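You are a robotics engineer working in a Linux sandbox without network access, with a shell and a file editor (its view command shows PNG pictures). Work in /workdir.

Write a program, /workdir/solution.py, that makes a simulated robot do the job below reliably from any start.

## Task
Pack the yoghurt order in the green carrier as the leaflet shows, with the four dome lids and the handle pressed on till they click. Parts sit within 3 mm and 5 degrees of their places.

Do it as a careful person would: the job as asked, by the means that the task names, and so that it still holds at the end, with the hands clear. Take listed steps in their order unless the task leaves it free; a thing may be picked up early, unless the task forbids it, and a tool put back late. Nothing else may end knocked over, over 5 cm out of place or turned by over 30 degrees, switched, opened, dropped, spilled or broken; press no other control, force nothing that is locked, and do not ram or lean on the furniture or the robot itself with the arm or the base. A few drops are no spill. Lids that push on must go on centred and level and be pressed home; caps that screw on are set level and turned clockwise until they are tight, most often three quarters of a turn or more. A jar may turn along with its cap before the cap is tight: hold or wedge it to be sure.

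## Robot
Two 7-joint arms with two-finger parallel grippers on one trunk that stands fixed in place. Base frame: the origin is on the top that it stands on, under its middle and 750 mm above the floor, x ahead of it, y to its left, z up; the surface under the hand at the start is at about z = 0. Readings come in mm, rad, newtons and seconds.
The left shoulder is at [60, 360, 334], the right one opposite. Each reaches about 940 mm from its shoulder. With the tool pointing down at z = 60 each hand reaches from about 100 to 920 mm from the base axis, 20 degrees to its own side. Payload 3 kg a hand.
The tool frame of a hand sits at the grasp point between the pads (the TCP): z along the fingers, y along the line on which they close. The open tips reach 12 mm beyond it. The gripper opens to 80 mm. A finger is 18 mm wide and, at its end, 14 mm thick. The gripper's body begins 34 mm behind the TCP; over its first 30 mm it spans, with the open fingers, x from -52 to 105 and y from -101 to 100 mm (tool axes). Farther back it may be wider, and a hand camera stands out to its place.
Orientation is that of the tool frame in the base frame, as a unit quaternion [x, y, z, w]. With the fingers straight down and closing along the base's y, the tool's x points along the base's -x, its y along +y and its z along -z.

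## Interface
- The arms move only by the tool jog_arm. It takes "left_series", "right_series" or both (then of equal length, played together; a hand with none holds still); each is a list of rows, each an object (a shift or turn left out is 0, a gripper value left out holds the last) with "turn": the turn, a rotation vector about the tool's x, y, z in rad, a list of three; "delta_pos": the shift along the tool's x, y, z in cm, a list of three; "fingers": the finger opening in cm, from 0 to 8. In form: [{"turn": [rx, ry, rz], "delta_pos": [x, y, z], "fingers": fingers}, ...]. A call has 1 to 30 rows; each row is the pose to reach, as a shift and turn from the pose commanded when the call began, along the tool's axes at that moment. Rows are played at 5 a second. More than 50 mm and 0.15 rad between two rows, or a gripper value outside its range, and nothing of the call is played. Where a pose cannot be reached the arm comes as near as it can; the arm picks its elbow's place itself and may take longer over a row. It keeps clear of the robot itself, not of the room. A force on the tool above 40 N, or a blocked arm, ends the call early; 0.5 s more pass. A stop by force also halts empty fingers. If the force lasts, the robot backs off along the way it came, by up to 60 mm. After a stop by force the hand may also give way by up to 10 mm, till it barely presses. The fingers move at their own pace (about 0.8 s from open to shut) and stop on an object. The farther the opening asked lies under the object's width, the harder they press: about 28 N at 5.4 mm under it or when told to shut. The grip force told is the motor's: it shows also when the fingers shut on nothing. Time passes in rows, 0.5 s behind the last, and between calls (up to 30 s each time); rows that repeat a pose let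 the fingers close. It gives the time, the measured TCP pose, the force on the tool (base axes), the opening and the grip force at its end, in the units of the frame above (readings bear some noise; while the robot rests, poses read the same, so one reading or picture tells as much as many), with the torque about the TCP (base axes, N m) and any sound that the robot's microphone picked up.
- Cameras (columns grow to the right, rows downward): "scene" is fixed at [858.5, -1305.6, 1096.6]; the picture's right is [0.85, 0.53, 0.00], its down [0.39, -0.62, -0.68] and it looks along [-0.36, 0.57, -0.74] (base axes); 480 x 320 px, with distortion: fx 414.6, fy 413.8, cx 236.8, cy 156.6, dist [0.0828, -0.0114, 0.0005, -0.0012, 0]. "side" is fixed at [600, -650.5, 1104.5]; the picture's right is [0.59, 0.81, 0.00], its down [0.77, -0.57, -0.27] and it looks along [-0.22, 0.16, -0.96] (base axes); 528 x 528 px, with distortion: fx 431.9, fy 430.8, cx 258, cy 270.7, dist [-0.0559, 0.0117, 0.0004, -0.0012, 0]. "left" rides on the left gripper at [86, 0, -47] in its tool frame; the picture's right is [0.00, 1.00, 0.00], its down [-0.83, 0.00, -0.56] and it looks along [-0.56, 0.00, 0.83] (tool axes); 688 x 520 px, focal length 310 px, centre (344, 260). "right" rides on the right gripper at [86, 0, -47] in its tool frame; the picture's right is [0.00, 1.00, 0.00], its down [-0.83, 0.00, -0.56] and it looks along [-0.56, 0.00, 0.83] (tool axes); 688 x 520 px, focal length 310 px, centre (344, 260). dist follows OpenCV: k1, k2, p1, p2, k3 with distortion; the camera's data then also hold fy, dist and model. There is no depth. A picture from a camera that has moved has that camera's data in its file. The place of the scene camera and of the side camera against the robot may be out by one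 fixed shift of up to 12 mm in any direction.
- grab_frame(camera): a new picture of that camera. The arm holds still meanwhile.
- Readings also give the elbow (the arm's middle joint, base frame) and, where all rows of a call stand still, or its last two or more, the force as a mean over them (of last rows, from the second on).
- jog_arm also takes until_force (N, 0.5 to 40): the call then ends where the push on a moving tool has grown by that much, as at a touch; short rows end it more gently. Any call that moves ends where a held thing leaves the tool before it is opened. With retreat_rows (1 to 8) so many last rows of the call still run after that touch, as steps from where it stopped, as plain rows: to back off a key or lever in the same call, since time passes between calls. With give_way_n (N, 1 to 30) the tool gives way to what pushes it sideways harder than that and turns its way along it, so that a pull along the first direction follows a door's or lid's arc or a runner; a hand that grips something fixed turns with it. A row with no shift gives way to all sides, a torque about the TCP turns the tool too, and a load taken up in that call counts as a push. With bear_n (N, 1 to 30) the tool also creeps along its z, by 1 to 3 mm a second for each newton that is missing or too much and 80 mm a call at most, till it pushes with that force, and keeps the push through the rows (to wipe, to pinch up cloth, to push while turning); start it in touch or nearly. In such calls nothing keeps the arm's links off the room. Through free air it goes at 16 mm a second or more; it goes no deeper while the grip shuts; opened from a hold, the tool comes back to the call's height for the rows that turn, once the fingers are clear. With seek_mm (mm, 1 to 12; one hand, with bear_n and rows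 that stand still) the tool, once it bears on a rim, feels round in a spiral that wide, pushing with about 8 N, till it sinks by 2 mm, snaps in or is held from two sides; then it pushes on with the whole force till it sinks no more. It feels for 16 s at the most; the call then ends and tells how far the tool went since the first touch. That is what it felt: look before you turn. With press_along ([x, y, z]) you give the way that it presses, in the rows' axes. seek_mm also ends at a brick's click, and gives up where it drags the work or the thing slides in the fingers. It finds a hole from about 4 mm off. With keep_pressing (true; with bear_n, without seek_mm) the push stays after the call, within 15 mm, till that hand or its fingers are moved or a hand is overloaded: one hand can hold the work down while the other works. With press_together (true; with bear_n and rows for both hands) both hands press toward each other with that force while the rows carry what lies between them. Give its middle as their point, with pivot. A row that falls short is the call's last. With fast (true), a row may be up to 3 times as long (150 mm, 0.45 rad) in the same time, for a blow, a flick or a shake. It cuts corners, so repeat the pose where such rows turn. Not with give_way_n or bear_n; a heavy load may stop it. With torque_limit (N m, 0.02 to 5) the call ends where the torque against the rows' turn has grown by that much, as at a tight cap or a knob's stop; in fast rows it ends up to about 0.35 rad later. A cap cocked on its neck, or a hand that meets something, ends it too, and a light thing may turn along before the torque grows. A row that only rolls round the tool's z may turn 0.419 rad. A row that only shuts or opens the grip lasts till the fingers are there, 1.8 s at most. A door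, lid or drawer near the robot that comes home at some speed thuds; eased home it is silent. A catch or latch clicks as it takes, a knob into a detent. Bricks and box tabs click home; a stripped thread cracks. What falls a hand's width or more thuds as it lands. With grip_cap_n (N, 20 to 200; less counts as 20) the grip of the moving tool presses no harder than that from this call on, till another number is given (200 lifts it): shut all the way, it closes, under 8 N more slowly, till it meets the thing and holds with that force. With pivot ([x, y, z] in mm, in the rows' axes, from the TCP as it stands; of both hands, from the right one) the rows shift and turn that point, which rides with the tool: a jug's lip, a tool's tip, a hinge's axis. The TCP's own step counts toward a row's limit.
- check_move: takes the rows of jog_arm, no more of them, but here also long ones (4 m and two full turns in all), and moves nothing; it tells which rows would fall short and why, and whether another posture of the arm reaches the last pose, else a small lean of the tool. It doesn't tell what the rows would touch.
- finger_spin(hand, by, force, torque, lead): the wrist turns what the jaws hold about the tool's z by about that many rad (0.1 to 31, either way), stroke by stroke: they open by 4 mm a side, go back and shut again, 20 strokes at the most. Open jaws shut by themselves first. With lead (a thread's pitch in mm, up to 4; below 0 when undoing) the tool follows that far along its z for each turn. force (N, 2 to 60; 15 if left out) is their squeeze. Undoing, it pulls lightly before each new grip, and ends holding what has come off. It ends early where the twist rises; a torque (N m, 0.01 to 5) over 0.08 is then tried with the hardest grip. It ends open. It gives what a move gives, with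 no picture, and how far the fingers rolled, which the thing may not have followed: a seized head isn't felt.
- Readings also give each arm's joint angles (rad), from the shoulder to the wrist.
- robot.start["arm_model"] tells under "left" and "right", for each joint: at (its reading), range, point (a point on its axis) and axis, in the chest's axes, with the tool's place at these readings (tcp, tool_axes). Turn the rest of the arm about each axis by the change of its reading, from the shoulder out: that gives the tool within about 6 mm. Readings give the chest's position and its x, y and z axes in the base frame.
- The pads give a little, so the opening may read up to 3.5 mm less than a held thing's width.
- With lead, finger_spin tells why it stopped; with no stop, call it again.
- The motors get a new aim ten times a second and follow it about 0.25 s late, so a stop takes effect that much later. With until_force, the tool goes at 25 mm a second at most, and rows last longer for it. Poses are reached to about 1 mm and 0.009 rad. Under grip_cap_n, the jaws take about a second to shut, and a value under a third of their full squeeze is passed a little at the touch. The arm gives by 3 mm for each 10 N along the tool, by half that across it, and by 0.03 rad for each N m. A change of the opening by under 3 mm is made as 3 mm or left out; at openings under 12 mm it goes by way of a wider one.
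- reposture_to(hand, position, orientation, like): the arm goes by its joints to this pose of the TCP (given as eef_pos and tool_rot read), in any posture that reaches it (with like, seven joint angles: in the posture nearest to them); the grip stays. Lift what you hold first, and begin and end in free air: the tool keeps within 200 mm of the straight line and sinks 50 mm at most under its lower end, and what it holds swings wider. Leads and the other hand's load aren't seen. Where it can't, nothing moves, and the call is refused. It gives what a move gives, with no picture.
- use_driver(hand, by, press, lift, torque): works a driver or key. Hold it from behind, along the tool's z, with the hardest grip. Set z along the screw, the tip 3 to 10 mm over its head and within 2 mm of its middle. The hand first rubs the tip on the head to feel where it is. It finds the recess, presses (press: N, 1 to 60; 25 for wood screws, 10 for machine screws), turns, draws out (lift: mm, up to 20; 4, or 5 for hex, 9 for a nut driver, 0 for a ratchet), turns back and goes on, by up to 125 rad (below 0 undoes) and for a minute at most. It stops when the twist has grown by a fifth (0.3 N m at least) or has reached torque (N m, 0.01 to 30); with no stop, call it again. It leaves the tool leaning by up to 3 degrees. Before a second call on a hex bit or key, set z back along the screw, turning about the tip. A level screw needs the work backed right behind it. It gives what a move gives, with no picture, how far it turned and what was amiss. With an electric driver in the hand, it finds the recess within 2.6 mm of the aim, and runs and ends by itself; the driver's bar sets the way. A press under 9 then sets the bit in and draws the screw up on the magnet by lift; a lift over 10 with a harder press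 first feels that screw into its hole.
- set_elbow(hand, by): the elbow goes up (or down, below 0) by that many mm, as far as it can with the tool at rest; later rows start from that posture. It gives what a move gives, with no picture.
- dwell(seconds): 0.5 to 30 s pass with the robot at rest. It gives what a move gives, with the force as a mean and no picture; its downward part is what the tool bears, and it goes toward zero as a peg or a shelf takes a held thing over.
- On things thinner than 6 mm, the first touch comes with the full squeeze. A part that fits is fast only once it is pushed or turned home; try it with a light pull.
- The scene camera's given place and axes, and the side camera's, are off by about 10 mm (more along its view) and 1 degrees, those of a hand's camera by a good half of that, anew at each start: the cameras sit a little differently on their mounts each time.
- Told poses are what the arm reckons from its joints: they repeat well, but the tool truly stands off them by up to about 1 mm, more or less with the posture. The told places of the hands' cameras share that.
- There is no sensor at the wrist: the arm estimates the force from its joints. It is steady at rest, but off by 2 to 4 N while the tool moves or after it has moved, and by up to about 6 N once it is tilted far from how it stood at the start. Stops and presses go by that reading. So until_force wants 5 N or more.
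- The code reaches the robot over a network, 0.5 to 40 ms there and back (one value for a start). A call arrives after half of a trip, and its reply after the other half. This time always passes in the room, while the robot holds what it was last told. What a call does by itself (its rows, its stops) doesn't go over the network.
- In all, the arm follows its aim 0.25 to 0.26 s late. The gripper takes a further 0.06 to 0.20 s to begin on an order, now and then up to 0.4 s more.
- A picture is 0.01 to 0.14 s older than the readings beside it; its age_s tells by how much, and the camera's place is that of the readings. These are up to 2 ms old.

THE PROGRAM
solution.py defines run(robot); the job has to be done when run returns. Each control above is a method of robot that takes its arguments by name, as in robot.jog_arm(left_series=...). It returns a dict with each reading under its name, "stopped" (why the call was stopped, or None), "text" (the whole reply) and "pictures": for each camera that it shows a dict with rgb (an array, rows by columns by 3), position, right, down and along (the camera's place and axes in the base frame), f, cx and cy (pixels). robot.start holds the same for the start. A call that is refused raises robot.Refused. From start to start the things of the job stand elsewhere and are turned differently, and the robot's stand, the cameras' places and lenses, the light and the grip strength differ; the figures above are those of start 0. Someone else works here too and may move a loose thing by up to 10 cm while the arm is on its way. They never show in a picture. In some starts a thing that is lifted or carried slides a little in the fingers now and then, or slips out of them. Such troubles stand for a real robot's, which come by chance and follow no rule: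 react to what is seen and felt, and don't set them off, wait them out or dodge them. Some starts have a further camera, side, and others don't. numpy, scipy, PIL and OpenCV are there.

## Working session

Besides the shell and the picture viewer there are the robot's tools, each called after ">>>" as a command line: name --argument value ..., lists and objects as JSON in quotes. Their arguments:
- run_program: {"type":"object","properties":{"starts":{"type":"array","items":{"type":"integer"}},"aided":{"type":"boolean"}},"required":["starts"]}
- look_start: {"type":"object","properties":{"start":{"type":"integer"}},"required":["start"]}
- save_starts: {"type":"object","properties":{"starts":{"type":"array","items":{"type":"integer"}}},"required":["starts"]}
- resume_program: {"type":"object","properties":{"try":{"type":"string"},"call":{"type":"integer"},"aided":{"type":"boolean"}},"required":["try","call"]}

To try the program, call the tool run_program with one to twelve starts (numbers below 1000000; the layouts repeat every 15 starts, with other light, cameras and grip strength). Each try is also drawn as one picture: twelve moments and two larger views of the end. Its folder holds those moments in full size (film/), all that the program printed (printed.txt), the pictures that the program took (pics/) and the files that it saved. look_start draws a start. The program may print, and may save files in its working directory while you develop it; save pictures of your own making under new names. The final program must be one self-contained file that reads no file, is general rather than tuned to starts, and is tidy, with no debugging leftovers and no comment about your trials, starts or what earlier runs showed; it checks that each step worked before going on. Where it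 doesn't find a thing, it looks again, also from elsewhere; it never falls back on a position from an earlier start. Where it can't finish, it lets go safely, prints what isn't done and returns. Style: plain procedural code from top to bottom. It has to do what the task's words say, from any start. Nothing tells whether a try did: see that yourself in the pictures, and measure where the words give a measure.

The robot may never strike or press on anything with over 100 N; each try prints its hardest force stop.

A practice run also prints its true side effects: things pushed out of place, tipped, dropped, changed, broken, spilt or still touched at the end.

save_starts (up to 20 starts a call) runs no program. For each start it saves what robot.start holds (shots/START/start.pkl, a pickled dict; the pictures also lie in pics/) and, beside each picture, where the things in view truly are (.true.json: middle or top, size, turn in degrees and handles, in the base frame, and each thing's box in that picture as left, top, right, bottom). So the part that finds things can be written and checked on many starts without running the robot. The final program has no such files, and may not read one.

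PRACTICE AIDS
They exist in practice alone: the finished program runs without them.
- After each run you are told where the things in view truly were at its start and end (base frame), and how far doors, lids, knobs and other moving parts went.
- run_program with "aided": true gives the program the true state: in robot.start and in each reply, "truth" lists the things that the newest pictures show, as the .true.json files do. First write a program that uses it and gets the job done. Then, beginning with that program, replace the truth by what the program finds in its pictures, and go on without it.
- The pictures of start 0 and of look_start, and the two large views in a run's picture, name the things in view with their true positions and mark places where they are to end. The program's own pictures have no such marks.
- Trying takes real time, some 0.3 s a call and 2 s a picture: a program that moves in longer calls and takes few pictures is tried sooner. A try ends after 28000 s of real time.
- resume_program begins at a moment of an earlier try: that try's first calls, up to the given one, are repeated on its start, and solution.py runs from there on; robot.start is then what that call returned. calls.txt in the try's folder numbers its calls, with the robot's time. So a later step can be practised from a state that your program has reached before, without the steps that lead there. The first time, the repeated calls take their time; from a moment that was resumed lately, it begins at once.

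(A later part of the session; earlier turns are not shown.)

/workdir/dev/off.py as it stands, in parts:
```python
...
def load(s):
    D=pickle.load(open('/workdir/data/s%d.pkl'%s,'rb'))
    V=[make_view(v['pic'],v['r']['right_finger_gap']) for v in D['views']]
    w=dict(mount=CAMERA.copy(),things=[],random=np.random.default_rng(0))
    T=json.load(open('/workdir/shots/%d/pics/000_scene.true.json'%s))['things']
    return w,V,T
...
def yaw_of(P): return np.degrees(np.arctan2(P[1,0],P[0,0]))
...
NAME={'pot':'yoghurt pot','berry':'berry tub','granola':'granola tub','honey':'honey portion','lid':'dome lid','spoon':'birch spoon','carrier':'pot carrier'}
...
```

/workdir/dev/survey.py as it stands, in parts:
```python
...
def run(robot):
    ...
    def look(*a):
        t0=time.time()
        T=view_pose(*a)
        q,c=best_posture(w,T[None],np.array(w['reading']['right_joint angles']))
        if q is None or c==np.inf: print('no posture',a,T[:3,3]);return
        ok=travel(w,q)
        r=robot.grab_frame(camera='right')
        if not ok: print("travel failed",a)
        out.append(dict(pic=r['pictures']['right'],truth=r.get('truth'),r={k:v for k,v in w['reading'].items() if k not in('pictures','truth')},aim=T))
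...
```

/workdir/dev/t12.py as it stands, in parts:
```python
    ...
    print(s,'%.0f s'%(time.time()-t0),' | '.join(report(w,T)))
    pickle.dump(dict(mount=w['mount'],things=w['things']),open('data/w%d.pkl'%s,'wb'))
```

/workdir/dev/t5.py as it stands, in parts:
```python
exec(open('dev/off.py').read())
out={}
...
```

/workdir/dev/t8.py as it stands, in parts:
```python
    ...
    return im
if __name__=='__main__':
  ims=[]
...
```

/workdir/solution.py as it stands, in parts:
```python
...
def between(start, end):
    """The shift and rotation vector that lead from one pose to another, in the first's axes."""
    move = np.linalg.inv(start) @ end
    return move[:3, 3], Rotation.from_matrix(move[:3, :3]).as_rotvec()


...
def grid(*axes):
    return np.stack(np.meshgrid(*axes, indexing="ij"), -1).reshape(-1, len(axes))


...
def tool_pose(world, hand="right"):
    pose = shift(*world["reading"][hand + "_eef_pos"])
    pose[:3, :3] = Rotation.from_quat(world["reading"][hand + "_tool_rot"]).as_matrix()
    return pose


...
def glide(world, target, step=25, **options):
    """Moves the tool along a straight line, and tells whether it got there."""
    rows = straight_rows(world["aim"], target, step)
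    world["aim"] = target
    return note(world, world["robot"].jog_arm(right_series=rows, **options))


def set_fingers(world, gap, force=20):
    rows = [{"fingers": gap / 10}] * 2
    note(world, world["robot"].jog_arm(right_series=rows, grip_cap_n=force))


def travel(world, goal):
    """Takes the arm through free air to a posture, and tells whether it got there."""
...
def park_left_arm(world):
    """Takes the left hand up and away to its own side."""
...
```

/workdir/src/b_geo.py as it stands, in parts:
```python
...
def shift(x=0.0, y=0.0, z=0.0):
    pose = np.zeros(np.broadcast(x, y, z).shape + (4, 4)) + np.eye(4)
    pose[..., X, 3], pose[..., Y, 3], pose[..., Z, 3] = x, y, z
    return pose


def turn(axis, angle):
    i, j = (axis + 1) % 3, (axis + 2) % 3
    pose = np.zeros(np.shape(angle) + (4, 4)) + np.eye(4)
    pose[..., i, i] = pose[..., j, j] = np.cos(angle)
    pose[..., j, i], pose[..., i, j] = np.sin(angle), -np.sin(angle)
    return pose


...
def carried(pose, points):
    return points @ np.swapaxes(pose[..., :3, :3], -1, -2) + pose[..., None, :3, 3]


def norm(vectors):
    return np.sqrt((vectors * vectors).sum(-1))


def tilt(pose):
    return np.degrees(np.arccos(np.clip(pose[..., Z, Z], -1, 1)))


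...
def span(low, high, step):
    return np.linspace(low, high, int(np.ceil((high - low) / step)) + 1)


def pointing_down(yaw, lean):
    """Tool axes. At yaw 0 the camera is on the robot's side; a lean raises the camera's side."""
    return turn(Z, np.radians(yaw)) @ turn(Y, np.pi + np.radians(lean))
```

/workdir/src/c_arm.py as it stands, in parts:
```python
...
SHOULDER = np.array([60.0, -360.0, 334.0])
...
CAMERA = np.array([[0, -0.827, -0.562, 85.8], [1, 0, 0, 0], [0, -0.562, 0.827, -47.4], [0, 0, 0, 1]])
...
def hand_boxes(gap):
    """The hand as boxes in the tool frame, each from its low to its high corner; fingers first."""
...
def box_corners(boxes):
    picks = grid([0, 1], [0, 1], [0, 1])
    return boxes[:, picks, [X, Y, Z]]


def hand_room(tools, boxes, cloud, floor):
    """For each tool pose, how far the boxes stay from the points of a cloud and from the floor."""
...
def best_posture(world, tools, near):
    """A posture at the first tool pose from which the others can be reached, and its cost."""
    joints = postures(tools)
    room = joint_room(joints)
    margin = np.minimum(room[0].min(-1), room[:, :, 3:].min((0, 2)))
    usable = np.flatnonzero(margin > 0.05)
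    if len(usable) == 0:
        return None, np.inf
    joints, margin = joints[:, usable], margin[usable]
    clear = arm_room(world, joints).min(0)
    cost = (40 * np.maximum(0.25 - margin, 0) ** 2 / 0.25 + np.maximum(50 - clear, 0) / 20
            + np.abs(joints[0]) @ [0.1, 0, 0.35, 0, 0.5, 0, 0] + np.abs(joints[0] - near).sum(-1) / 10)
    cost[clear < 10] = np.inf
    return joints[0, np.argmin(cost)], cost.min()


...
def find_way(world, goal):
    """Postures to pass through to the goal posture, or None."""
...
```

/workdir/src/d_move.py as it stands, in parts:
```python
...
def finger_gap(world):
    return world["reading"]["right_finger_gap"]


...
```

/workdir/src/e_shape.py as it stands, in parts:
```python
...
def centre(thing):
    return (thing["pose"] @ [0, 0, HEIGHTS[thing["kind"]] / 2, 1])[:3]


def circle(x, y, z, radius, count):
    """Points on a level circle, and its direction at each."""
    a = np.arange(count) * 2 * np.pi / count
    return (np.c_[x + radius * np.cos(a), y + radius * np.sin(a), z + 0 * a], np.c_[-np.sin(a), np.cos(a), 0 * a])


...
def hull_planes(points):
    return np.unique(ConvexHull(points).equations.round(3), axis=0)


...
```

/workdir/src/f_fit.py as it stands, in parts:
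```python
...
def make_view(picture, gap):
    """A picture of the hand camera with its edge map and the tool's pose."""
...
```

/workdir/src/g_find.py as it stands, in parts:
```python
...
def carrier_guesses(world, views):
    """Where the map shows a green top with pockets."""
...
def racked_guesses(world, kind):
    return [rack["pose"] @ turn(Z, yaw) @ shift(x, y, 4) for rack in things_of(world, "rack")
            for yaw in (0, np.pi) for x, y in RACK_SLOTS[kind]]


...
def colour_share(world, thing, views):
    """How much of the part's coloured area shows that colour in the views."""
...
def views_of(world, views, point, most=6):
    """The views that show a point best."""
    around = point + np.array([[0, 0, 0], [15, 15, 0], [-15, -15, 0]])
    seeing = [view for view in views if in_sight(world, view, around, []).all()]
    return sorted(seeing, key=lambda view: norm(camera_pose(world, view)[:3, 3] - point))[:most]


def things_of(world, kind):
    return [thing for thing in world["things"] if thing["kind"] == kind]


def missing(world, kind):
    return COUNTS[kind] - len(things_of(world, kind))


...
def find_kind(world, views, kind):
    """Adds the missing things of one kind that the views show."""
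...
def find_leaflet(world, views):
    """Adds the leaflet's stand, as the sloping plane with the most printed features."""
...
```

View /workdir/pics/m.png

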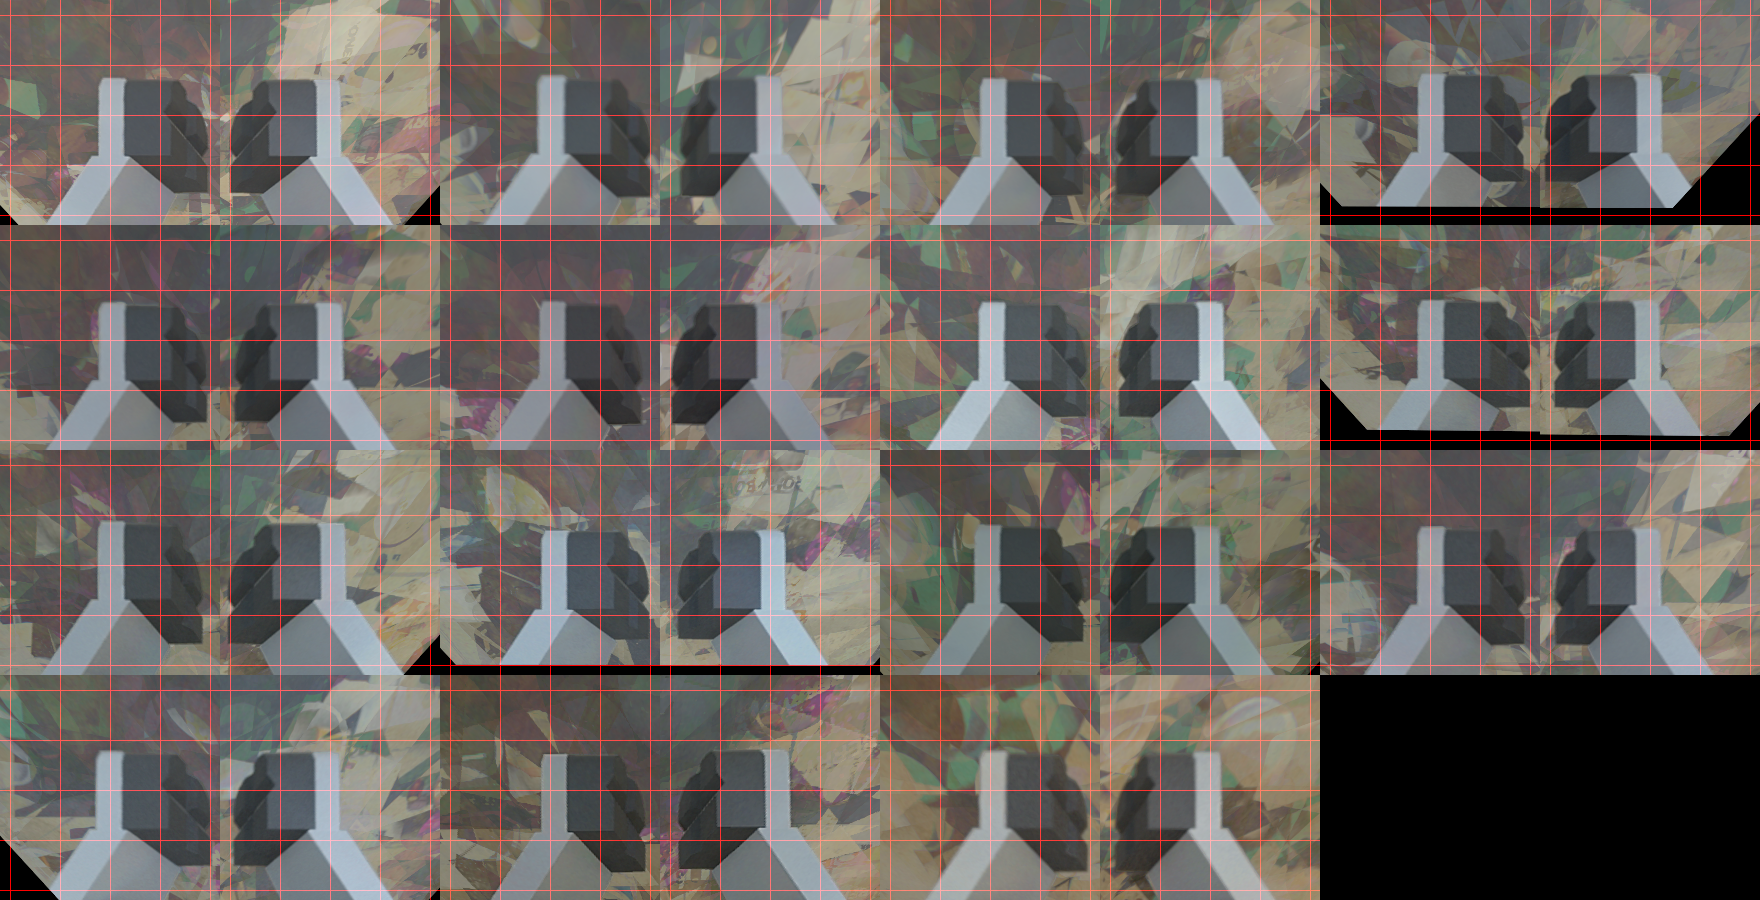

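```bash
cd /workdir; cat > src/h_plan.py <<'EOF'
# ---------------------------------------------------------------- planning grips and ways

# For each kind: how high over its foot the fingertips end, its width there, the opening to take it
# with, how deep it goes into its seat, and how far above the seat it may be let go.
GRIP_LEVEL = {"pot": 35, "berry": 11, "granola": 11, "lid": 10.5, "honey": 26, "spoon": 74, "handle": 118}
WIDTH = {"pot": 53, "berry": 50, "granola": 50, "lid": 55, "honey": 33, "spoon": 24, "handle": 4}
OPENING = {"pot": 76, "berry": 70, "granola": 70, "lid": 76, "honey": 54, "spoon": 36, "handle": 24}
SEAT_DEPTH = {"pot": 30, "berry": 8, "granola": 8, "lid": 20, "honey": 22, "spoon": 30, "handle": 26}
DROPS = {"pot": (0, 8), "honey": (0, 6, 12), "spoon": (0, 8, 16)}
PICK_HOVER, PLACE_HOVER, LOOSE = 60, 25, 9


def refresh_obstacles(world):
    world["cloud"] = cloud_of([thing for thing in world["things"] if thing is not world["held"]])
    world["tree"] = cKDTree(world["cloud"])


def cloud_of(things):
    """Points on the things and on the arm's own foot."""
    foot = [circle(*SHOULDER[:2], z, 72, 30)[0] for z in span(0, 260, 16)]
    return np.vstack(foot + [carried(thing["pose"], SURFACES[thing["kind"]]) for thing in things])


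def moving_boxes(world):
    boxes = hand_boxes(finger_gap(world))
    if world["held"] is None:
        return boxes
    points = carried(world["grip"], SURFACES[world["held"]["kind"]])
    return np.concatenate([boxes, [[points.min(0), points.max(0)]]])


def spins(kind):
    """The turns about its own axis after which a part looks the same."""
    return turn(Z, np.radians(np.arange(0, 360, 180 if kind in PLATES else 15)))


def grips(kind):
    """Poses of the tool in a part's frame, each with a cost."""
    yaw = 90 if kind == "spoon" else 0
    for lean in (0, 10, -10, 20, -20, 30, -30, 40, 50, 60, 70, 80, 90):
        level = GRIP_LEVEL[kind] + 12 * np.cos(np.radians(lean)) + 9 * abs(np.sin(np.radians(lean)))
        for back in (0, 7)[:1 + (lean > 45)]:
            yield abs(lean - 3) / 20 + back / 5, shift(z=level) @ pointing_down(yaw, lean) @ shift(z=-back)


def levelled(part):
    """A part's pose; a round one is turned about its axis till its y is level."""
    pose = part["pose"]
    return pose if part["kind"] in PLATES else pose @ turn(Z, np.arctan2(pose[Z, Y], pose[Z, X]))


def raised(tools, height):
    """Tool poses moved upward, as far as that goes without a shift along the line of closing."""
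    up = [0, 0, 1] - tools[..., Z, Y, None] * tools[..., :3, Y]
    return shift(*np.moveaxis(height * up / norm(up)[..., None], -1, 0)) @ tools


def best_reach(world, tools, gap, hover, cloud, floor, limit):
    """Of some tool poses the one best reached from above: its cost, index and hover posture."""
    boxes = hand_boxes(gap)
    lowest = carried(tools, box_corners(boxes).reshape(-1, 3))[..., Z].min(-1)
    cloud = cloud[norm(cloud - tools[0, :3, 3]) < 420]
    best = limit, None, None
    for i in np.flatnonzero((lowest > floor + 1) & (tilt(tools) > 105) & (np.abs(tools[:, Z, Y]) < 0.5)):
        path = np.array([raised(tools[i], share * hover) for share in (1, 0.5, 0.25, 0)])
        joints, cost = best_posture(world, path[[0, 3]], world["reading"]["right_joint angles"])
        if cost < best[0]:
            room = hand_room(path, boxes, cloud, -np.inf).min()
            cost += max(12 - room, 0) ** 2 / 20 + world["random"].uniform(0, world["doubt"])
            if room > 1.5 and cost < best[0]:
                best = cost, i, joints
    return best


def plan_pick(world, part, grip, limit):
    tools = levelled(part) @ spins(part["kind"]) @ grip
    cloud = cloud_of([thing for thing in world["things"] if thing is not part])
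    cost, i, joints = best_reach(world, tools, OPENING[part["kind"]], PICK_HOVER, cloud, MAT_TOP, limit)
    return None if i is None else dict(cost=cost, part=part, tool=tools[i], joints=joints)


def plan_place(world, part, grip, goals, limit):
    """The best way to bring a part, held like this, to one of the goals."""
    kind, best = part["kind"], None
    for goal in goals:
        seated = "seat" in goal
        others = [thing for thing in world["things"] if thing is not part and not (seated and (
            thing["kind"] == "carrier" or norm(thing["pose"][:2, 3] - goal["pose"][:2, 3]) < 10))]
        floor = MAT_TOP + HEIGHTS["carrier"] * seated
        for drop in DROPS.get(kind, (0,)) if seated else (0,):
            poses = shift(z=drop) @ goal["pose"] @ spins(kind) @ goal.get("lean", np.eye(4))
            hover = SEAT_DEPTH[kind] - drop + PLACE_HOVER if seated else PICK_HOVER
            extra = goal.get("cost", 0) + drop / 5
            cost, i, joints = best_reach(world, poses @ grip, WIDTH[kind] + LOOSE, hover, cloud_of(others), floor,
                                         limit - extra)
            if i is not None:
                limit = cost + extra
                best = dict(cost=limit, goal=goal, pose=poses[i], drop=drop, hover=hover, joints=joints)
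    return best


def plan_transfer(world, parts, goals):
    """The best pick of one of the parts that lets it be brought to one of the goals."""
    best, limit = None, 40
    for part in parts:
        for cost, grip in grips(part["kind"]):
            pick = cost + 2 < limit and plan_pick(world, part, grip, limit - cost - 1)
            place = pick and plan_place(world, part, grip, goals, limit - cost - pick["cost"])
            if place:
                best, limit = dict(pick, place=place, grip=grip), cost + pick["cost"] + place["cost"]
    return best and dict(best, cost=limit)
EOF
cat > src/i_order.py <<'EOF'
# ---------------------------------------------------------------- the job

# The leaflet's steps: each part's kind and its seat in the carrier's frame.
STEPS = [
    [("pot", (x, y, 4)) for x, y in POT_POCKETS],
    [("berry" if x * y > 0 else "granola", (x, y, 56.5)) for x, y in POT_POCKETS],
    [("lid", (x, y, 58.5)) for x, y in POT_POCKETS],
    [("honey", (x, y, 12)) for x, y in HONEY_POCKETS],
    [("spoon", (x, y, 4)) for x, y in SPOON_SLOTS],
    [("handle", (0, 0, 8))],
]
EOF
cat > dev/dry.py <<'EOF'
exec(open('dev/off.py').read())
KIND={v:k for k,v in NAME.items()}
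def dryworld(s):
    w=pickle.load(open('data/w%d.pkl'%s,'rb'));T=json.load(open('/workdir/shots/%d/pics/000_scene.true.json'%s))['things']
    for tr in T:
        k=KIND[tr['name']]
        if missing(w,k) and min(norm(centre(t)-tr['centre']) for t in w['things'])>15: w['things'].append(dict(kind=k,pose=shift(*tr['centre'])@shift(z=-HEIGHTS[k]/2)))
    if missing(w,'handle'):
        g=min(racked_guesses(w,'handle'),key=lambda p:p[0,3]);w['things'].append(dict(kind='handle',pose=g))
    w.update(held=None,random=np.random.default_rng(0),floor=8,doubt=0,reading={'right_joint angles':[0,-.2,0,2.4,0,1,-.8],'right_finger_gap':80})
    return w
if __name__=='__main__':
  for s in map(int,sys.argv[1:]):
    w=dryworld(s);c=things_of(w,'carrier')[0];t0=time.time();txt='%d c(%d,%d,%d) '%(s,*c['pose'][:2,3],yaw_of(c['pose']))
    for step in STEPS:
        txt+='\n   '+step[0][0]+':'
        for kind,seat in sorted(step,key=lambda a:norm((c['pose']@np.r_[a[1],1])[:2]-SHOULDER[:2])):
            refresh_obstacles(w)
            goal=dict(seat=seat,pose=c['pose']@shift(*seat));parts=[t for t in things_of(w,kind) if 'seat' not in t]
            p=plan_transfer(w,parts,[goal])
            if not p:
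                txt+=' NONE(r%d,%s)'%(norm(goal['pose'][:2,3]-SHOULDER[:2]),[(*centre(t)[:2].astype(int).tolist(),int(tilt(t['pose']))) for t in parts])
                if parts: parts[0].update(goal)
                continue
            w['reading']['right_finger_gap']=OPENING[kind]
            a=find_way(w,p['joints']);w['reading']['right_joint angles']=p['joints']
            w['held']=p['part'];w['grip']=np.linalg.inv(p['grip']);refresh_obstacles(w);w['reading']['right_finger_gap']=WIDTH[kind]
            b=find_way(w,p['place']['joints']);w['reading']['right_joint angles']=p['place']['joints'];w['held']=None
            p['part'].update(goal)
            fl=lambda q:'F' if abs(q[4])>2 else 's' if abs(q[4])>.8 else ''
            txt+=' [%.0f l%.0f d%d %s%s/%s%s]'%(p['cost'],180-tilt(p['grip']),p['place']['drop'],len(a) if a else 'X',fl(p['joints']),len(b) if b else 'X',fl(p['place']['joints']))
    print(txt.replace('\n  ',''),'%.0f s'%(time.time()-t0),flush=True)
EOF
(python3 dev/dry.py 0 1 2 3 4 5 6 > /tmp/a.txt 2>&1 & python3 dev/dry.py 7 8 9 10 11 12 13 14 > /tmp/b.txt 2>&1; wait); cat /tmp/a.txt /tmp/b.txt
```

```text
0 c(363,-452,0)  pot: [3 l10 d0 1/1F] [3 l20 d0 1/2] [2 l0 d0 1/1] [2 l10 d0 1/2] berry: [3 l20 d0 1/1s] [3 l20 d0 2/2] [2 l0 d0 1/1] [1 l0 d0 1/2] lid: [3 l10 d0 1/2F] [3 l20 d0 2/2] [2 l0 d0 1/1] [1 l0 d0 1/1] honey: [4 l10 d0 1/XF] [2 l0 d0 3/2] spoon: [10 l60 d16 2/2s] [9 l30 d16 3/3s] [5 l10 d16 3/1] [6 l30 d16 1/3] handle: [4 l30 d0 2s/1] 75 s
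1 c(360,-510,93)  pot: [3 l10 d0 1/2F] [2 l10 d0 1/1] [1 l0 d0 1/2] [8 l50 d0 3s/3] berry: [3 l20 d0 1/2] [1 l10 d0 1/2] [1 l0 d0 1/1] [3 l0 d0 3s/3] lid: [3 l20 d0 1/2] [1 l10 d0 1/1] [2 l0 d0 1/1] [1 l0 d0 2/2] honey: [5 l10 d0 1/2F] [2 l10 d0 3/2] spoon: [8 l40 d16 2/1] [7 l20 d16 1/2] [8 l40 d16 1/3] [6 l30 d16 1/3] handle: [5 l40 d0 3s/3] 69 s
2 c(362,-425,159)  pot: [3 l10 d0 1/1F] [3 l10 d0 1/2F] [2 l10 d0 2/1] NONE(r362,[(144, -614, 80)]) berry: [3 l10 d0 1/2F] [3 l10 d0 2/2F] [3 l10 d0 1/2] [1 l0 d0 1/1] lid: [3 l10 d0 1/1F] [3 l10 d0 2/2F] [2 l10 d0 2/1] [1 l0 d0 1/1] honey: [4 l0 d0 1/2F] [2 l10 d0 3/2] spoon: [11 l70 d16 2/3s] [10 l50 d8 3/3] [8 l20 d16 2/3] [6 l30 d16 1/2] handle: [3 l20 d0 2s/2] 66 s
3 c(315,-488,175)  pot: [3 l10 d0 1/1F] [3 l30 d0 2/2] [2 l10 d0 1/2] [1 l10 d0 1/2] berry: [3 l10 d0 1/2F] [3 l10 d0 2/2F] [3 l20 d0 2/2] [2 l0 d0 1/2s] lid: [4 l40 d0 1/3] [3 l20 d0 1/2s] [2 l10 d0 2/2s] [2 l0 d0 2/2s] honey: [6 l0 d0 1/XF] NONE(r381,[(466, 22, 87)]) spoon: [11 l60 d16 3/2s] [10 l50 d8 2/3] [8 l20 d16 1/2] [6 l30 d16 1/2] handle: [4 l30 d0 3s/3] 72 s
4 c(323,-460,89)  pot: [3 l10 d0 1/2F] [3 l10 d0 1/1F] [2 l20 d0 2/2] NONE(r341,[(127, -837, 81)]) berry: [3 l10 d0 1/2F] [3 l10 d0 1/1F] [2 l20 d0 2/1] [2 l0 d0 1/1s] lid: [4 l30 d0 2/3s] [3 l30 d0 3/1] [2 l10 d0 1/1] [2 l0 d0 1/1s] honey: [5 l0 d0 1/2F] [3 l20 d0 1/3] spoon: [8 l50 d16 2/1] [8 l30 d16 1/3] [5 l20 d16 1/1] [6 l30 d16 1/3] handle: [3 l40 d0 1/3] 74 s
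5 c(370,-499,90)  pot: [3 l10 d0 1/1F] [2 l10 d0 1/1] [1 l0 d0 1/1] [3 l10 d0 1F/2] berry: [2 l20 d0 1/2] [2 l10 d0 1/2] [1 l0 d0 1/2] [0 l0 d0 1/2] lid: [2 l20 d0 1/2] [1 l10 d0 1/2] [1 l0 d0 1/1] NONE(r400,[]) honey: [4 l10 d0 1/2s] [2 l10 d0 2/2] spoon: [7 l30 d16 2/1] [7 l10 d16 1/3] [7 l20 d16 1/2] [4 l30 d8 1/3] handle: [4 l40 d0 1/2] 55 s
6 c(447,-454,176)  pot: [2 l0 d0 1/1s] [2 l0 d0 1/1] [1 l0 d0 1/1] [3 l10 d0 1F/1] berry: [2 l10 d0 1/2] [1 l0 d0 1/2] [1 l0 d0 1/1] [0 l0 d0 2/2] lid: [2 l0 d0 1/2s] [2 l0 d0 1/1] [1 l0 d0 1/2] NONE(r452,[]) honey: [3 l10 d0 1/XF] [2 l0 d0 3/2] spoon: [9 l50 d8 2/3s] [7 l30 d16 1/3] [8 l30 d16 1/2] [5 l30 d8 1/2] handle: [4 l30 d0 3s/3] 40 s
7 c(359,-453,91)  pot: [3 l10 d0 1/1F] [3 l20 d0 1/2] [2 l0 d0 1/1s] [3 l10 d0 1s/1] berry: [3 l10 d0 1/1F] [3 l20 d0 2/2] [2 l0 d0 1/1s] [1 l0 d0 1/2] lid: [3 l10 d0 1/2F] [3 l20 d0 2/1] [2 l0 d0 1/2s] NONE(r371,[]) honey: [5 l20 d0 2/3s] NONE(r359,[(583, -121, 92)]) spoon: [9 l40 d16 3/1] [7 l20 d16 1/3] [8 l20 d16 1/2] [4 l20 d8 1/3] handle: [4 l30 d0 1/3] 57 s
8 c(308,-451,90)  pot: [3 l40 d0 1/3] [3 l10 d0 1/1F] [3 l20 d0 2/1] [2 l10 d0 1/2] berry: [3 l40 d0 1/2] [3 l30 d0 1/2] [3 l10 d0 1/2s] [2 l10 d0 2/1s] lid: [4 l40 d0 2/2s] [3 l30 d0 2/2] [3 l10 d0 2/2s] [2 l10 d0 3/2s] honey: [5 l0 d0 1/2F] [3 l20 d0 3/2] spoon: [8 l50 d8 2/2] [8 l40 d16 1/3] [8 l30 d16 1/2] [6 l40 d16 1/3] handle: [4 l40 d0 1/3s] 85 s
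9 c(321,-449,90)  pot: [4 l10 d0 1/2F] [3 l10 d0 1/1F] [2 l20 d0 2/2] NONE(r334,[(145, -732, 52)]) berry: [3 l10 d0 1/2F] [3 l10 d0 1/1F] [2 l20 d0 2/2] [1 l10 d0 1/1] lid: [3 l10 d0 1/3F] [3 l10 d0 2/2F] [3 l20 d0 2/1] [1 l10 d0 1/1] honey: [5 l0 d0 1/2F] [3 l20 d0 2/2] spoon: [8 l50 d8 2/1] [8 l30 d16 1/3] [8 l20 d16 1/2] [6 l30 d16 1/3] handle: [4 l40 d0 1/3] 81 s
10 c(394,-460,169)  pot: [3 l10 d0 1/2s] [2 l10 d0 2/2s] [2 l10 d0 1s/1] [3 l10 d0 1F/1] berry: [2 l20 d0 1/2] [2 l10 d0 1/2] [1 l0 d0 1/1] [0 l0 d0 1/2] lid: [3 l10 d0 1/2s] [2 l10 d0 2/2s] [1 l0 d0 2/2] [1 l0 d0 1/1] honey: NONE(r249,[(415, 21, 87), (546, -226, 86)]) NONE(r449,[(546, -226, 86)]) spoon: [10 l50 d8 1/3s] [10 l50 d8 2/3] [9 l30 d16 1/1] [6 l40 d16 1/3] handle: [4 l30 d0 3s/3] 34 s
11 c(361,-483,89)  pot: [3 l10 d0 1/1F] [2 l20 d0 2/2] [2 l0 d0 1/1] [5 l0 d0 1F/2] berry: [3 l10 d0 1/2F] [3 l20 d0 2/2] [2 l0 d0 2/2] [1 l0 d0 1/2] lid: [3 l10 d0 1/2F] [3 l20 d0 2/1] [2 l0 d0 1/1] [1 l0 d0 1/1] honey: [5 l10 d0 1/3s] [2 l10 d0 1/3] spoon: [8 l40 d16 2/1] [7 l20 d16 1/3] [7 l20 d16 1/2] [5 l30 d16 1/3] handle: [3 l40 d0 1/2] 65 s
12 c(370,-509,90)  pot: [3 l10 d0 1/1F] [2 l10 d0 1/1] [1 l0 d0 1/2] [7 l0 d0 3F/3] berry: [2 l20 d0 1/2] [1 l10 d0 1/2] [1 l0 d0 1/1] [0 l0 d0 1/2] lid: [2 l20 d0 1/2] [1 l10 d0 1/2] [1 l0 d0 1/1] [1 l0 d0 1/1] honey: [4 l10 d0 1/2s] [2 l10 d0 2/2] spoon: [8 l30 d16 2/2] [6 l30 d16 1/2] [7 l20 d16 1/1] [5 l10 d16 1/2] handle: [4 l30 d0 1s/2] 54 s
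13 c(318,-455,90)  pot: [4 l10 d0 1/2F] [3 l10 d0 2/2F] [3 l10 d0 1/1F] [2 l10 d0 2/1] berry: [3 l10 d0 1/2F] [3 l10 d0 2/2F] [2 l20 d0 2/2] [1 l10 d0 1/2] lid: [3 l10 d0 1/3F] [3 l10 d0 2/1F] [2 l20 d0 2/2] [1 l10 d0 1/1] honey: [5 l10 d0 1/2F] [8 l60 d6 3/2] spoon: [8 l50 d8 2/3] [8 l40 d16 1/2] [8 l30 d16 1/3] [6 l30 d16 1/3] handle: [4 l40 d0 1/2] 73 s
14 c(401,-441,110)  pot: [2 l20 d0 1/2] [2 l0 d0 1/1s] [2 l0 d0 1/2] [3 l10 d0 1F/2] berry: [2 l20 d0 1/2] [1 l10 d0 1/2] [2 l10 d0 1s/1] [0 l0 d0 2/2] lid: [2 l20 d0 2/2] [2 l0 d0 1/1s] [2 l0 d0 2/1] [1 l0 d0 1/1] honey: [5 l10 d0 1/3F] [2 l0 d0 3/2] spoon: [8 l40 d16 2/2] [8 l40 d16 1/2] [8 l40 d16 1/3] [6 l50 d16 1/3] handle: [4 l30 d0 3s/3] 53 s
```

```bash
cd /workdir; rm src/i_order.py; cat > src/i_see.py <<'EOF'
# ---------------------------------------------------------------- looking about

SURVEY = [((x, y, 20), 375, (y - SHOULDER[Y]) / 14, lean)
          for x, lean, way in ((230, 48, 1), (480, 28, -1)) for y in range(-880, 0, 160)[::way]]
AROUND = [(290, 0, 34), (290, 70, 25), (290, -80, 25), (310, 170, -8), (300, -20, 55)]


def look_at(world, target, distance, yaw, lean):
    """A list with a view of a point from about that way; empty if the arm can't take one."""
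    for farther, turned, leaned in sorted(grid([0, 60], [0, 25, -25, 60, -60, 180], [0, 15, -15, -35]),
                                          key=lambda change: np.abs(change) @ [0.5, 0.6, 1]):
        aim = CAMERA @ [0, -0.12 * (distance + farther), distance + farther, 1]
        tool = shift(*target) @ pointing_down(yaw + turned, lean + leaned) @ shift(*-aim[:3])
        if hand_room(tool, moving_boxes(world), world["cloud"], max(world["floor"], 100)) > 20:
            joints, cost = best_posture(world, tool[None], world["reading"]["right_joint angles"])
            if cost < 5 and np.abs(joints[4]) < 2 and travel(world, joints):
                return [look(world)]
    return []


def survey(world, twist=0):
    """Views of the whole table."""
    return [view for target, distance, yaw, lean in SURVEY for view in look_at(world, target, distance, yaw + twist, lean)]


def look_around(world, target, count=3, twist=0):
    return [view for distance, yaw, lean in AROUND[:count] for view in look_at(world, target, distance, yaw + twist, lean)]


def calibrate(world, views, twist):
    """Finds the carrier, and from views all round it where the camera sits on the hand."""
    world["mount"] = CAMERA
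    for pose in carrier_guesses(world, views):
        around = look_around(world, pose[:3, 3] + [0, 0, HEIGHTS["carrier"]], len(AROUND), twist)
        if len(around) > 2:
            carrier = fit(world, dict(kind="carrier", pose=pose), around[:1], [8, 8, 6, 0, 0, 2])
            carrier["pose"][Z, 3] = MAT_TOP
            views += around
            for share in (1, 0.4):
                carrier = fit(world, carrier, views_of(world, views, centre(carrier), 10),
                              share * np.array([6, 6, 0, 0, 0, 1]), mount_spread=share * np.array([4, 4, 7, 0.5, 0.5, 0.5]))
            trace("calibrated", carrier["score"], carrier["pose"][:3, 3], between(CAMERA, world["mount"]))
            if carrier["score"] > 0.45:
                world["things"].append(carrier)
                return True
    return False


def find_missing(world, views):
    for kind in COUNTS:
        if missing(world, kind) and kind == "leaflet":
            find_leaflet(world, views)
        elif missing(world, kind):
            find_kind(world, views, kind)
    refresh_obstacles(world)


def take_stock(world):
    """Looks over the table till all things are found, and tells whether the job can begin."""
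    for twist in (0, 30, -30):
        views = survey(world, twist)
        if things_of(world, "carrier") or calibrate(world, views, twist):
            find_missing(world, views)
        trace("stock", twist, {kind: missing(world, kind) for kind in COUNTS if missing(world, kind)})
        if not any(missing(world, kind) for kind in COUNTS):
            break
    if missing(world, "carrier") or missing(world, "leaflet"):
        return False
    on_mat = [carried(thing["pose"], SURFACES[thing["kind"]])[:, :2] for thing in world["things"]
              if tilt(thing["pose"]) < 4 and abs(thing["pose"][Z, 3] - MAT_TOP) < 4]
    world["mat"], world["floor"] = hull_planes(np.vstack(on_mat)), MAT_TOP
    return True


def is_there(world, thing, views, share=0.75):
    return thing["score"] > share * LEAST_SCORE[thing["kind"]] and colour_share(world, thing, views) > 0.12


def forget(world, thing):
    world["things"] = [other for other in world["things"] if other is not thing]


def follow_carrier(world, views, search_too=False):
    """Moves the carrier and all in it to where the views show it, and tells whether they do."""
    carrier = things_of(world, "carrier")[0]
    seen = fit(world, carrier, views, [2, 2, 1, 0, 0, 0.7])
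    if search_too and not is_there(world, seen, views, 1):
        world["things"], known = [], world["things"]
        find_kind(world, views, "carrier")
        seen, world["things"] = (world["things"] or [seen])[0], known
        if seen["pose"][:3, X] @ carrier["pose"][:3, X] < 0:
            seen["pose"] = seen["pose"] @ turn(Z, np.pi)
    trace("carrier", seen["score"], seen["points"], (seen["pose"] - carrier["pose"])[:3, 3])
    if not is_there(world, seen, views):
        return False
    move = seen["pose"] @ np.linalg.inv(carrier["pose"])
    for thing in world["things"]:
        if thing is carrier or "seat" in thing:
            thing["pose"] = move @ thing["pose"]
    return True


def update_things(world, views):
    """Checks the loose things that the views show, and finds those that are gone or missing."""
    if len(views_of(world, views, centre(things_of(world, "carrier")[0]))) > 1:
        follow_carrier(world, views_of(world, views, centre(things_of(world, "carrier")[0])), True)
    for thing in world["things"]:
        near = views_of(world, views, centre(thing))
        if len(near) > 1 and thing["kind"] not in ("carrier", "leaflet") and "seat" not in thing and thing is not world["held"]:
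            thing.update(fit(world, thing, near, small_spread(thing)))
            if not is_there(world, thing, near, 0.9):
                trace("gone", thing["kind"], centre(thing), thing["score"])
                forget(world, thing)
    find_missing(world, views)


def look_again(world, place, kind):
    """Looks round a place, and then over the whole table, till no thing of the kind is missing."""
    twist = world["random"].uniform(-25, 25)
    views = look_around(world, [*place[:2], 30], 3, twist)
    update_things(world, views)
    if missing(world, kind):
        update_things(world, views + survey(world, twist))


def small_spread(thing):
    if thing["kind"] in BLOCKS:
        return [2, 2, 1, 0, 0, 1]
    return [1.5] * 6 if thing["kind"] in PLATES else [2.5, 2.5, 1.5, 3, 3, 0]
EOF
cat > src/j_do.py <<'EOF'
# ---------------------------------------------------------------- taking and placing a part

PRESS = {"lid": 22, "handle": 32}
TOUCH = 8


def holds(world):
    return abs(finger_gap(world) - WIDTH[world["held"]["kind"]]) < min(8, WIDTH[world["held"]["kind"]] - 2.5)


def let_go(world, gap, height):
    set_fingers(world, gap)
    world["held"] = None
    glide(world, raised(world["aim"], height), 15, until_force=20)
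    refresh_obstacles(world)


def see_held(world, view):
    """Measures how the part sits in the fingers."""
    part = world["held"]
    part["pose"] = view["tool"] @ world["grip"]
    seen = fit(world, part, [view], [2, 0.4, 2, 0.7, 3, 0.7], view["tool"][:3, :3], [])
    trace("held", seen["score"], seen["points"], *turned(np.linalg.inv(view["tool"]) @ seen["pose"], world["grip"], part))
    if seen["score"] > 0.25 and seen["points"] > 20:
        part["pose"], world["grip"] = seen["pose"], np.linalg.inv(view["tool"]) @ seen["pose"]


def pick(world, plan):
    """Takes a part and lifts it, and tells whether it is in the hand."""
    part, kind = plan["part"], plan["part"]["kind"]
    grip = np.linalg.inv(part["pose"]) @ plan["tool"]
    set_fingers(world, OPENING[kind])
    if not travel(world, plan["joints"]):
        return False
    for height in (32, 0):
        view = look(world)
        seen = fit(world, part, [view], small_spread(part))
        trace("see", seen["score"], seen["points"], centre(seen) - centre(part), tilt(seen["pose"]), truth(world, seen))
        if not is_there(world, seen, [view], 0.6):
            let_go(world, OPENING[kind], PICK_HOVER - 32 if height == 0 else 5)
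            return False
        part.update(seen)
        if not glide(world, raised(part["pose"] @ grip, height), 8, until_force=TOUCH + 2):
            let_go(world, OPENING[kind], 40)
            return False
    set_fingers(world, 0)
    world["held"], world["grip"] = part, np.linalg.inv(world["aim"]) @ part["pose"]
    trace("gripped", finger_gap(world))
    if not holds(world):
        let_go(world, OPENING[kind], PICK_HOVER)
        return False
    refresh_obstacles(world)
    glide(world, raised(world["aim"], PICK_HOVER), 12)
    trace("lifted", finger_gap(world))
    if holds(world):
        see_held(world, look(world))
    return holds(world)


def seat_pose(world, seat):
    return things_of(world, "carrier")[0]["pose"] @ shift(*seat)


def aim_at_seat(world, seat, view):
    """Where the view puts a seat: in the carrier, or on what is packed below it."""
    pose = seat_pose(world, seat)
    below = [thing for thing in world["things"] if "seat" in thing and thing["seat"][:2] == seat[:2]]
    if below:
        top = max(below, key=lambda thing: thing["seat"][Z])
        seen = fit(world, top, [view], [1.2, 1.2, 0.5, 0, 0, 0])
        trace("below", seen["score"], seen["points"], centre(seen) - centre(top), (top["pose"] - pose)[:2, 3])
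        if seen["score"] > 0.3:
            top["pose"] = seen["pose"]
        pose[:2, 3] = top["pose"][:2, 3]
    return pose


def bring(world, goals):
    """Carries the held part till it hovers over a goal, and gives the plan for setting it there."""
    for attempt in range(5):
        plan = plan_place(world, world["held"], np.linalg.inv(world["grip"]), goals, 40)
        if plan and travel(world, plan["joints"]) and holds(world):
            return plan
        if not holds(world):
            break
        world["doubt"] += 2
    return None


def insert(world, plan):
    """Puts the held part into its seat, and tells whether it went home."""
    seat, kind = plan["goal"]["seat"], world["held"]["kind"]
    stance = np.linalg.inv(plan["goal"]["pose"]) @ plan["pose"]
    entry = SEAT_DEPTH[kind] - plan["drop"] + 6
    for attempt in range(4):
        for last in (False, True):
            view = look(world)
            if not holds(world):
                return False
            see_held(world, view)
            if not follow_carrier(world, [view]) and attempt == 0 and not last:
                return False
            target = aim_at_seat(world, seat, view) @ stance @ np.linalg.inv(world["grip"])
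            glide(world, shift(z=entry) @ target, 8, until_force=TOUCH + 2)
        clicks = world["clicks"]
        glide(world, shift(z=3 * (kind in PRESS)) @ target, 2.5, until_force=TOUCH)
        short = tool_pose(world)[Z, 3] - target[Z, 3]
        trace("inserted", short, world["reading"]["right_contact_force"], finger_gap(world))
        if kind in PRESS and short < 9:
            glide(world, shift(z=-PRESS[kind] / 2) @ target, 1, until_force=PRESS[kind])
            trace("pressed", tool_pose(world)[Z, 3] - target[Z, 3], world["reading"]["right_contact_force"], finger_gap(world))
        if world["clicks"] > clicks or (kind not in PRESS and short < 3.5):
            world["held"]["pose"] = shift(z=-plan["drop"]) @ target @ world["grip"]
            return True
        glide(world, shift(z=entry + 10) @ target, 6)
    return False


def confirm(world, part, seat):
    """Looks whether a part that was let go sits in its seat, and if so counts it as packed."""
    view = look(world)
    follow_carrier(world, [view])
    seen = fit(world, part, [view], small_spread(part))
    off = between(seat_pose(world, seat), seen["pose"])[0]
    trace("confirm", seen["score"], seen["points"], off, tilt(seen["pose"]), truth(world, seen))
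    part["seat"] = seat
    part["pose"][:2, 3] = seen["pose"][:2, 3]
    return True


def spare_spots(world, part):
    """Goals on the free mat, where a part can be left to be taken again with a better grip."""
    others = cKDTree(cloud_of([thing for thing in world["things"] if thing is not part])[:, :2])
    spots = grid(MAP_X[::8], MAP_Y[::8])
    spots = spots[(spots @ world["mat"][:, :2].T + world["mat"][:, 2]).max(1) < -25]
    worth = np.minimum(others.query(spots)[0], 130) - np.abs(norm(spots - SHOULDER[:2]) - 480) / 4
    chosen, goals = [], []
    for spot in spots[np.argsort(-worth)]:
        if len(chosen) < 3 and others.query(spot)[0] > 55 and all(norm(spot - other) > 70 for other in chosen):
            chosen.append(spot)
    for lean, cost in ((0, 0), (12, 1.5), (84 if part["kind"] == "pot" else 90, 8)):
        leaning = turn(Y, np.radians(lean)) @ shift(z=-HEIGHTS[part["kind"]] / 2)
        level = MAT_TOP - carried(leaning, SURFACES[part["kind"]])[:, Z].min()
        goals += [dict(pose=shift(*spot, level), lean=leaning, cost=cost) for spot in chosen]
    return goals


def set_aside(world, goals):
    """Leaves the held part on the mat, and tells whether that was done."""
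    part = world["held"]
    plan = bring(world, goals)
    if plan is None:
        return False
    see_held(world, look(world))
    target = plan["pose"] @ np.linalg.inv(world["grip"])
    glide(world, shift(z=8) @ target, 8, until_force=TOUCH + 2)
    glide(world, shift(z=-1) @ target, 1.5, until_force=TOUCH - 2)
    part["pose"] = tool_pose(world) @ world["grip"]
    trace("set aside", centre(part), tilt(part["pose"]))
    let_go(world, OPENING[part["kind"]], PICK_HOVER)
    return True


def transfer(world, kind, seat):
    """One try at filling a seat. A part that can't go there at once is moved to a better place."""
    parts = [thing for thing in things_of(world, kind) if "seat" not in thing]
    goal = dict(seat=seat, pose=seat_pose(world, seat))
    plan = plan_transfer(world, parts, [goal])
    if plan is None and parts and kind in PROFILES:
        plan = plan_transfer(world, parts, spare_spots(world, parts[0]))
    if plan is None:
        trace("no plan")
        return look_again(world, centre(parts[0]) if parts else goal["pose"][:3, 3], kind)
    part = plan["part"]
    trace("PLAN", kind, seat, centre(part), tilt(part["pose"]), "cost", plan["cost"], "lean", 180 - tilt(plan["grip"]), "drop", plan["place"]["drop"], "seat" in plan["place"]["goal"])
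    if pick(world, plan):
        for attempt in range(2 * ("seat" in plan["place"]["goal"])):
            place = holds(world) and bring(world, [dict(seat=seat, pose=seat_pose(world, seat))])
            if place and insert(world, place):
                let_go(world, WIDTH[kind] + LOOSE, place["hover"])
                if confirm(world, part, seat):
                    return
                break
            if holds(world):
                look_again(world, seat_pose(world, seat)[:3, 3], "carrier")
        if world["held"] and holds(world) and kind in PROFILES:
            set_aside(world, spare_spots(world, part))
    if world["held"]:
        trace("LOST", finger_gap(world))
        part["pose"] = tool_pose(world) @ world["grip"]
        let_go(world, OPENING[kind], 20)
        forget(world, part)
    look_again(world, centre(part), kind)


# ---------------------------------------------------------------- the job

# The leaflet's steps: each part's kind and its seat in the carrier's frame.
STEPS = [
    [("pot", (x, y, 4)) for x, y in POT_POCKETS],
    [("berry" if x * y > 0 else "granola", (x, y, 56.5)) for x, y in POT_POCKETS],
    [("lid", (x, y, 58.5)) for x, y in POT_POCKETS],
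    [("honey", (x, y, 12)) for x, y in HONEY_POCKETS],
    [("spoon", (x, y, 4)) for x, y in SPOON_SLOTS],
    [("handle", (0, 0, 8))],
]


def open_seats(world, step):
    filled = [thing["seat"] for thing in world["things"] if "seat" in thing]
    return [(kind, seat) for kind, seat in step if seat not in filled]


def pack(world):
    """Goes through the leaflet's steps. Seats near the arm's foot are hardest, so they come first."""
    for step in STEPS:
        for kind, seat in sorted(step, key=lambda item: norm(seat_pose(world, item[1])[:2, 3] - SHOULDER[:2])):
            for attempt in range(6):
                if open_seats(world, [(kind, seat)]):
                    world["doubt"] = attempt
                    transfer(world, kind, seat)
        if open_seats(world, step):
            return


def run(robot):
    world = dict(robot=robot, reading=robot.start, clicks=0, doubt=0, floor=160, things=[], held=None,
                 random=np.random.default_rng(0))
    world["aim"] = tool_pose(world)
    refresh_obstacles(world)
    glide(world, shift(z=max(330 - world["aim"][Z, 3], 0)) @ world["aim"])
    if park_left_arm(world) and take_stock(world):
        pack(world)
        look_at(world, centre(things_of(world, "carrier")[0]), 380, 0, 34)
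    left = [kind for step in STEPS for kind, _ in open_seats(world, step)]
    print("Not packed: " + ", ".join(left) if left else "The order is packed.")
EOF
cat > dev/wrap.py <<'EOF'


# ======== dev wrapper
import pickle as _pk, time as _tm, traceback as _tb
_G = dict(world=None, n=0, f=None, minx=999, t0=_tm.time(), truth=[])
_NAME={'pot':'yoghurt pot','berry':'berry tub','granola':'granola tub','honey':'honey portion','lid':'dome lid','spoon':'birch spoon','carrier':'pot carrier'}
np.set_printoptions(precision=1, suppress=True, linewidth=200)
def _fmt(a):
    if isinstance(a,(float,np.floating)): return '%.2f'%a
    return str(a)
def trace(*a):
    w=_G['world']
    _G['f'].write('%6.1f c%d '%(w['reading']['t'] if w else 0,_G.get('calls',0))+' '.join(map(_fmt,a))+'\n');_G['f'].flush()
def turned(a,b,part):
    c=np.r_[0,0,HEIGHTS[part['kind']]/2,1]
    return (a@c-b@c)[:3],np.degrees(Rotation.from_matrix(a[:3,:3]@b[:3,:3].T).as_rotvec())
def truth(world,t):
    T=[a for a in _G['truth'] or [] if a['name']==_NAME.get(t['kind'])]
    if not T: return ''
    a=min(T,key=lambda a:norm(centre(t)-a['centre']));d=centre(t)-a['centre']
    return 'err %s tilt %s'%(d,a.get('tilt')) if norm(d)<25 else ''
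_note=note
def note(world,reply):
    _G['world']=world;_G['calls']=_G.get('calls',0)+1
    want=world['aim'];ok=_note(world,reply)
    _G['minx']=min(_G['minx'],reply['right_elbow'][0])
    if not ok or reply.get('heard'): trace('   !',reply['stopped'] and reply['stopped'][:110],reply.get('heard'),between(want,tool_pose(world))[0],np.array(reply['right_joint angles']) if not reply['stopped'] else '')
    return ok
def look(world):
    r=world['robot'].grab_frame(camera='right');_G['truth']=r.get('truth');_G['calls']=_G.get('calls',0)+1
    p=r['pictures']['right'];n=_G['n'];_G['n']+=1
    _pk.dump(dict(pic=dict(p,rgb=cv2.imencode('.png',p['rgb'])[1]),gap=finger_gap(world),truth=r.get('truth'),state={k:world.get(k) for k in ('mount','things','held','grip','mat','floor','clicks')},q=world['reading']['right_joint angles']),open('v%03d.pkl'%n,'wb'))
    trace('   view',n)
    return make_view(p,finger_gap(world))
_find_way=find_way
def find_way(world,goal):
    way=_find_way(world,goal)
    if way is None: trace('   NO WAY',np.array(world['reading']['right_joint angles']),goal)
    return way
_run=run
def run(robot):
    _G['f']=open('log.txt','w')
    try: _run(robot)
    except Exception:
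        print(_tb.format_exc()[-900:]);trace(_tb.format_exc())
    print('t %.0f real %.0f views %d elbow %.0f'%(_G['world']['reading']['t'],_tm.time()-_G['t0'],_G['n'],_G['minx']))
EOF
cat > dev/build.sh <<'EOF'
cd /workdir
if [ "$1" = final ]; then cat src/[a-y]_*.py | grep -v '^ *trace(' | python3 dev/join.py > solution.py
else cat src/[a-y]_*.py dev/wrap.py $1 > solution.py; fi
python3 -m py_compile solution.py
EOF
cat > dev/join.py <<'EOF'
import sys,re
s=sys.stdin.read()
s=re.sub(r'\n+(# -{10,})',r'\n\n\n\1',s)
sys.stdout.write(s)
EOF
sed -i 's/np.abs(joints\[0\]) @ \[0.1, 0, 0.35, 0, 0.5, 0, 0\]/np.abs(joints[0]) @ [0.1, 0, 0.35, 0, 0.9, 0, 0]/' src/c_arm.py
sh dev/build.sh; wc solution.py
```

```text
 1360  8027 63909 solution.py
```

>>> run_program --starts '[5]' --aided true

```text
start 5: the program ran to its end; ended at 1763 s after 1429 calls; force stops 0; side effects: none; picture: runs/007_start5/film.png
truly, at the start (base frame, mm): pot carrier middle [370.0, -500.0, 25.0], turned 90.0 degrees; yoghurt pot middle [233.0, -564.0, 38.0], turned -69.0 degrees; granola tub middle [420.0, -300.0, 19.0], turned 90.0 degrees; birch spoon middle [320.0, -285.0, 62.0], turned 90.0 degrees; yoghurt pot middle [288.0, -821.0, 38.0], turned 101.0 degrees; berry tub middle [494.0, -245.0, 19.0], turned 170.0 degrees; birch spoon middle [320.0, -235.0, 62.0], turned 90.0 degrees; yoghurt pot middle [534.0, -500.0, 38.0], turned 71.0 degrees; granola tub middle [508.0, -56.0, 17.0], turned 148.0 degrees; birch spoon middle [320.0, -185.0, 62.0], turned 90.0 degrees; yoghurt pot middle [376.0, -779.0, 38.0], turned 85.0 degrees; berry tub middle [520.0, -402.0, 19.0], turned -43.0 degrees; birch spoon middle [320.0, -135.0, 62.0], turned 90.0 degrees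; honey portion middle [390.0, -69.0, 31.0], turned -67.0 degrees; honey portion middle [501.0, -143.0, 31.0], turned 178.0 degrees; dome lid middle [515.0, -657.0, 20.0], turned -62.0 degrees
truly, at the end (base frame, mm): pot carrier middle [370.0, -500.0, 25.0], turned 90.0 degrees; yoghurt pot middle [415.0, -545.0, 42.0], turned 96.0 degrees; granola tub middle [326.0, -544.0, 75.0], turned 30.0 degrees; birch spoon middle [320.0, -332.0, 41.0], turned 36.0 degrees; yoghurt pot middle [415.0, -456.0, 42.0], turned 160.0 degrees; berry tub middle [324.0, -455.0, 75.0], turned 114.0 degrees; birch spoon middle [313.0, -365.0, 44.0], turned -7.0 degrees; yoghurt pot middle [325.0, -455.0, 42.0], turned 86.0 degrees; granola tub middle [415.0, -456.0, 75.0], turned 100.0 degrees; birch spoon middle [282.0, -350.0, 30.0], turned 42.0 degrees; yoghurt pot middle [326.0, -544.0, 42.0], turned 82.0 degrees; berry tub middle [415.0, -544.0, 75.0], turned -76.0 degrees; birch spoon middle [316.0, -399.0, 64.0], turned 91.0 degrees; honey portion middle [371.0, -601.0, 43.0], turned -52.0 degrees; honey portion middle [370.0, -399.0, 43.0], turned 17.0 degrees; dome lid middle [326.0, -544.0, 80.0], turned -62.0 degrees
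Not packed: spoon, spoon, spoon, handle
t 1763 real 1261 views 570 elbow -140
```

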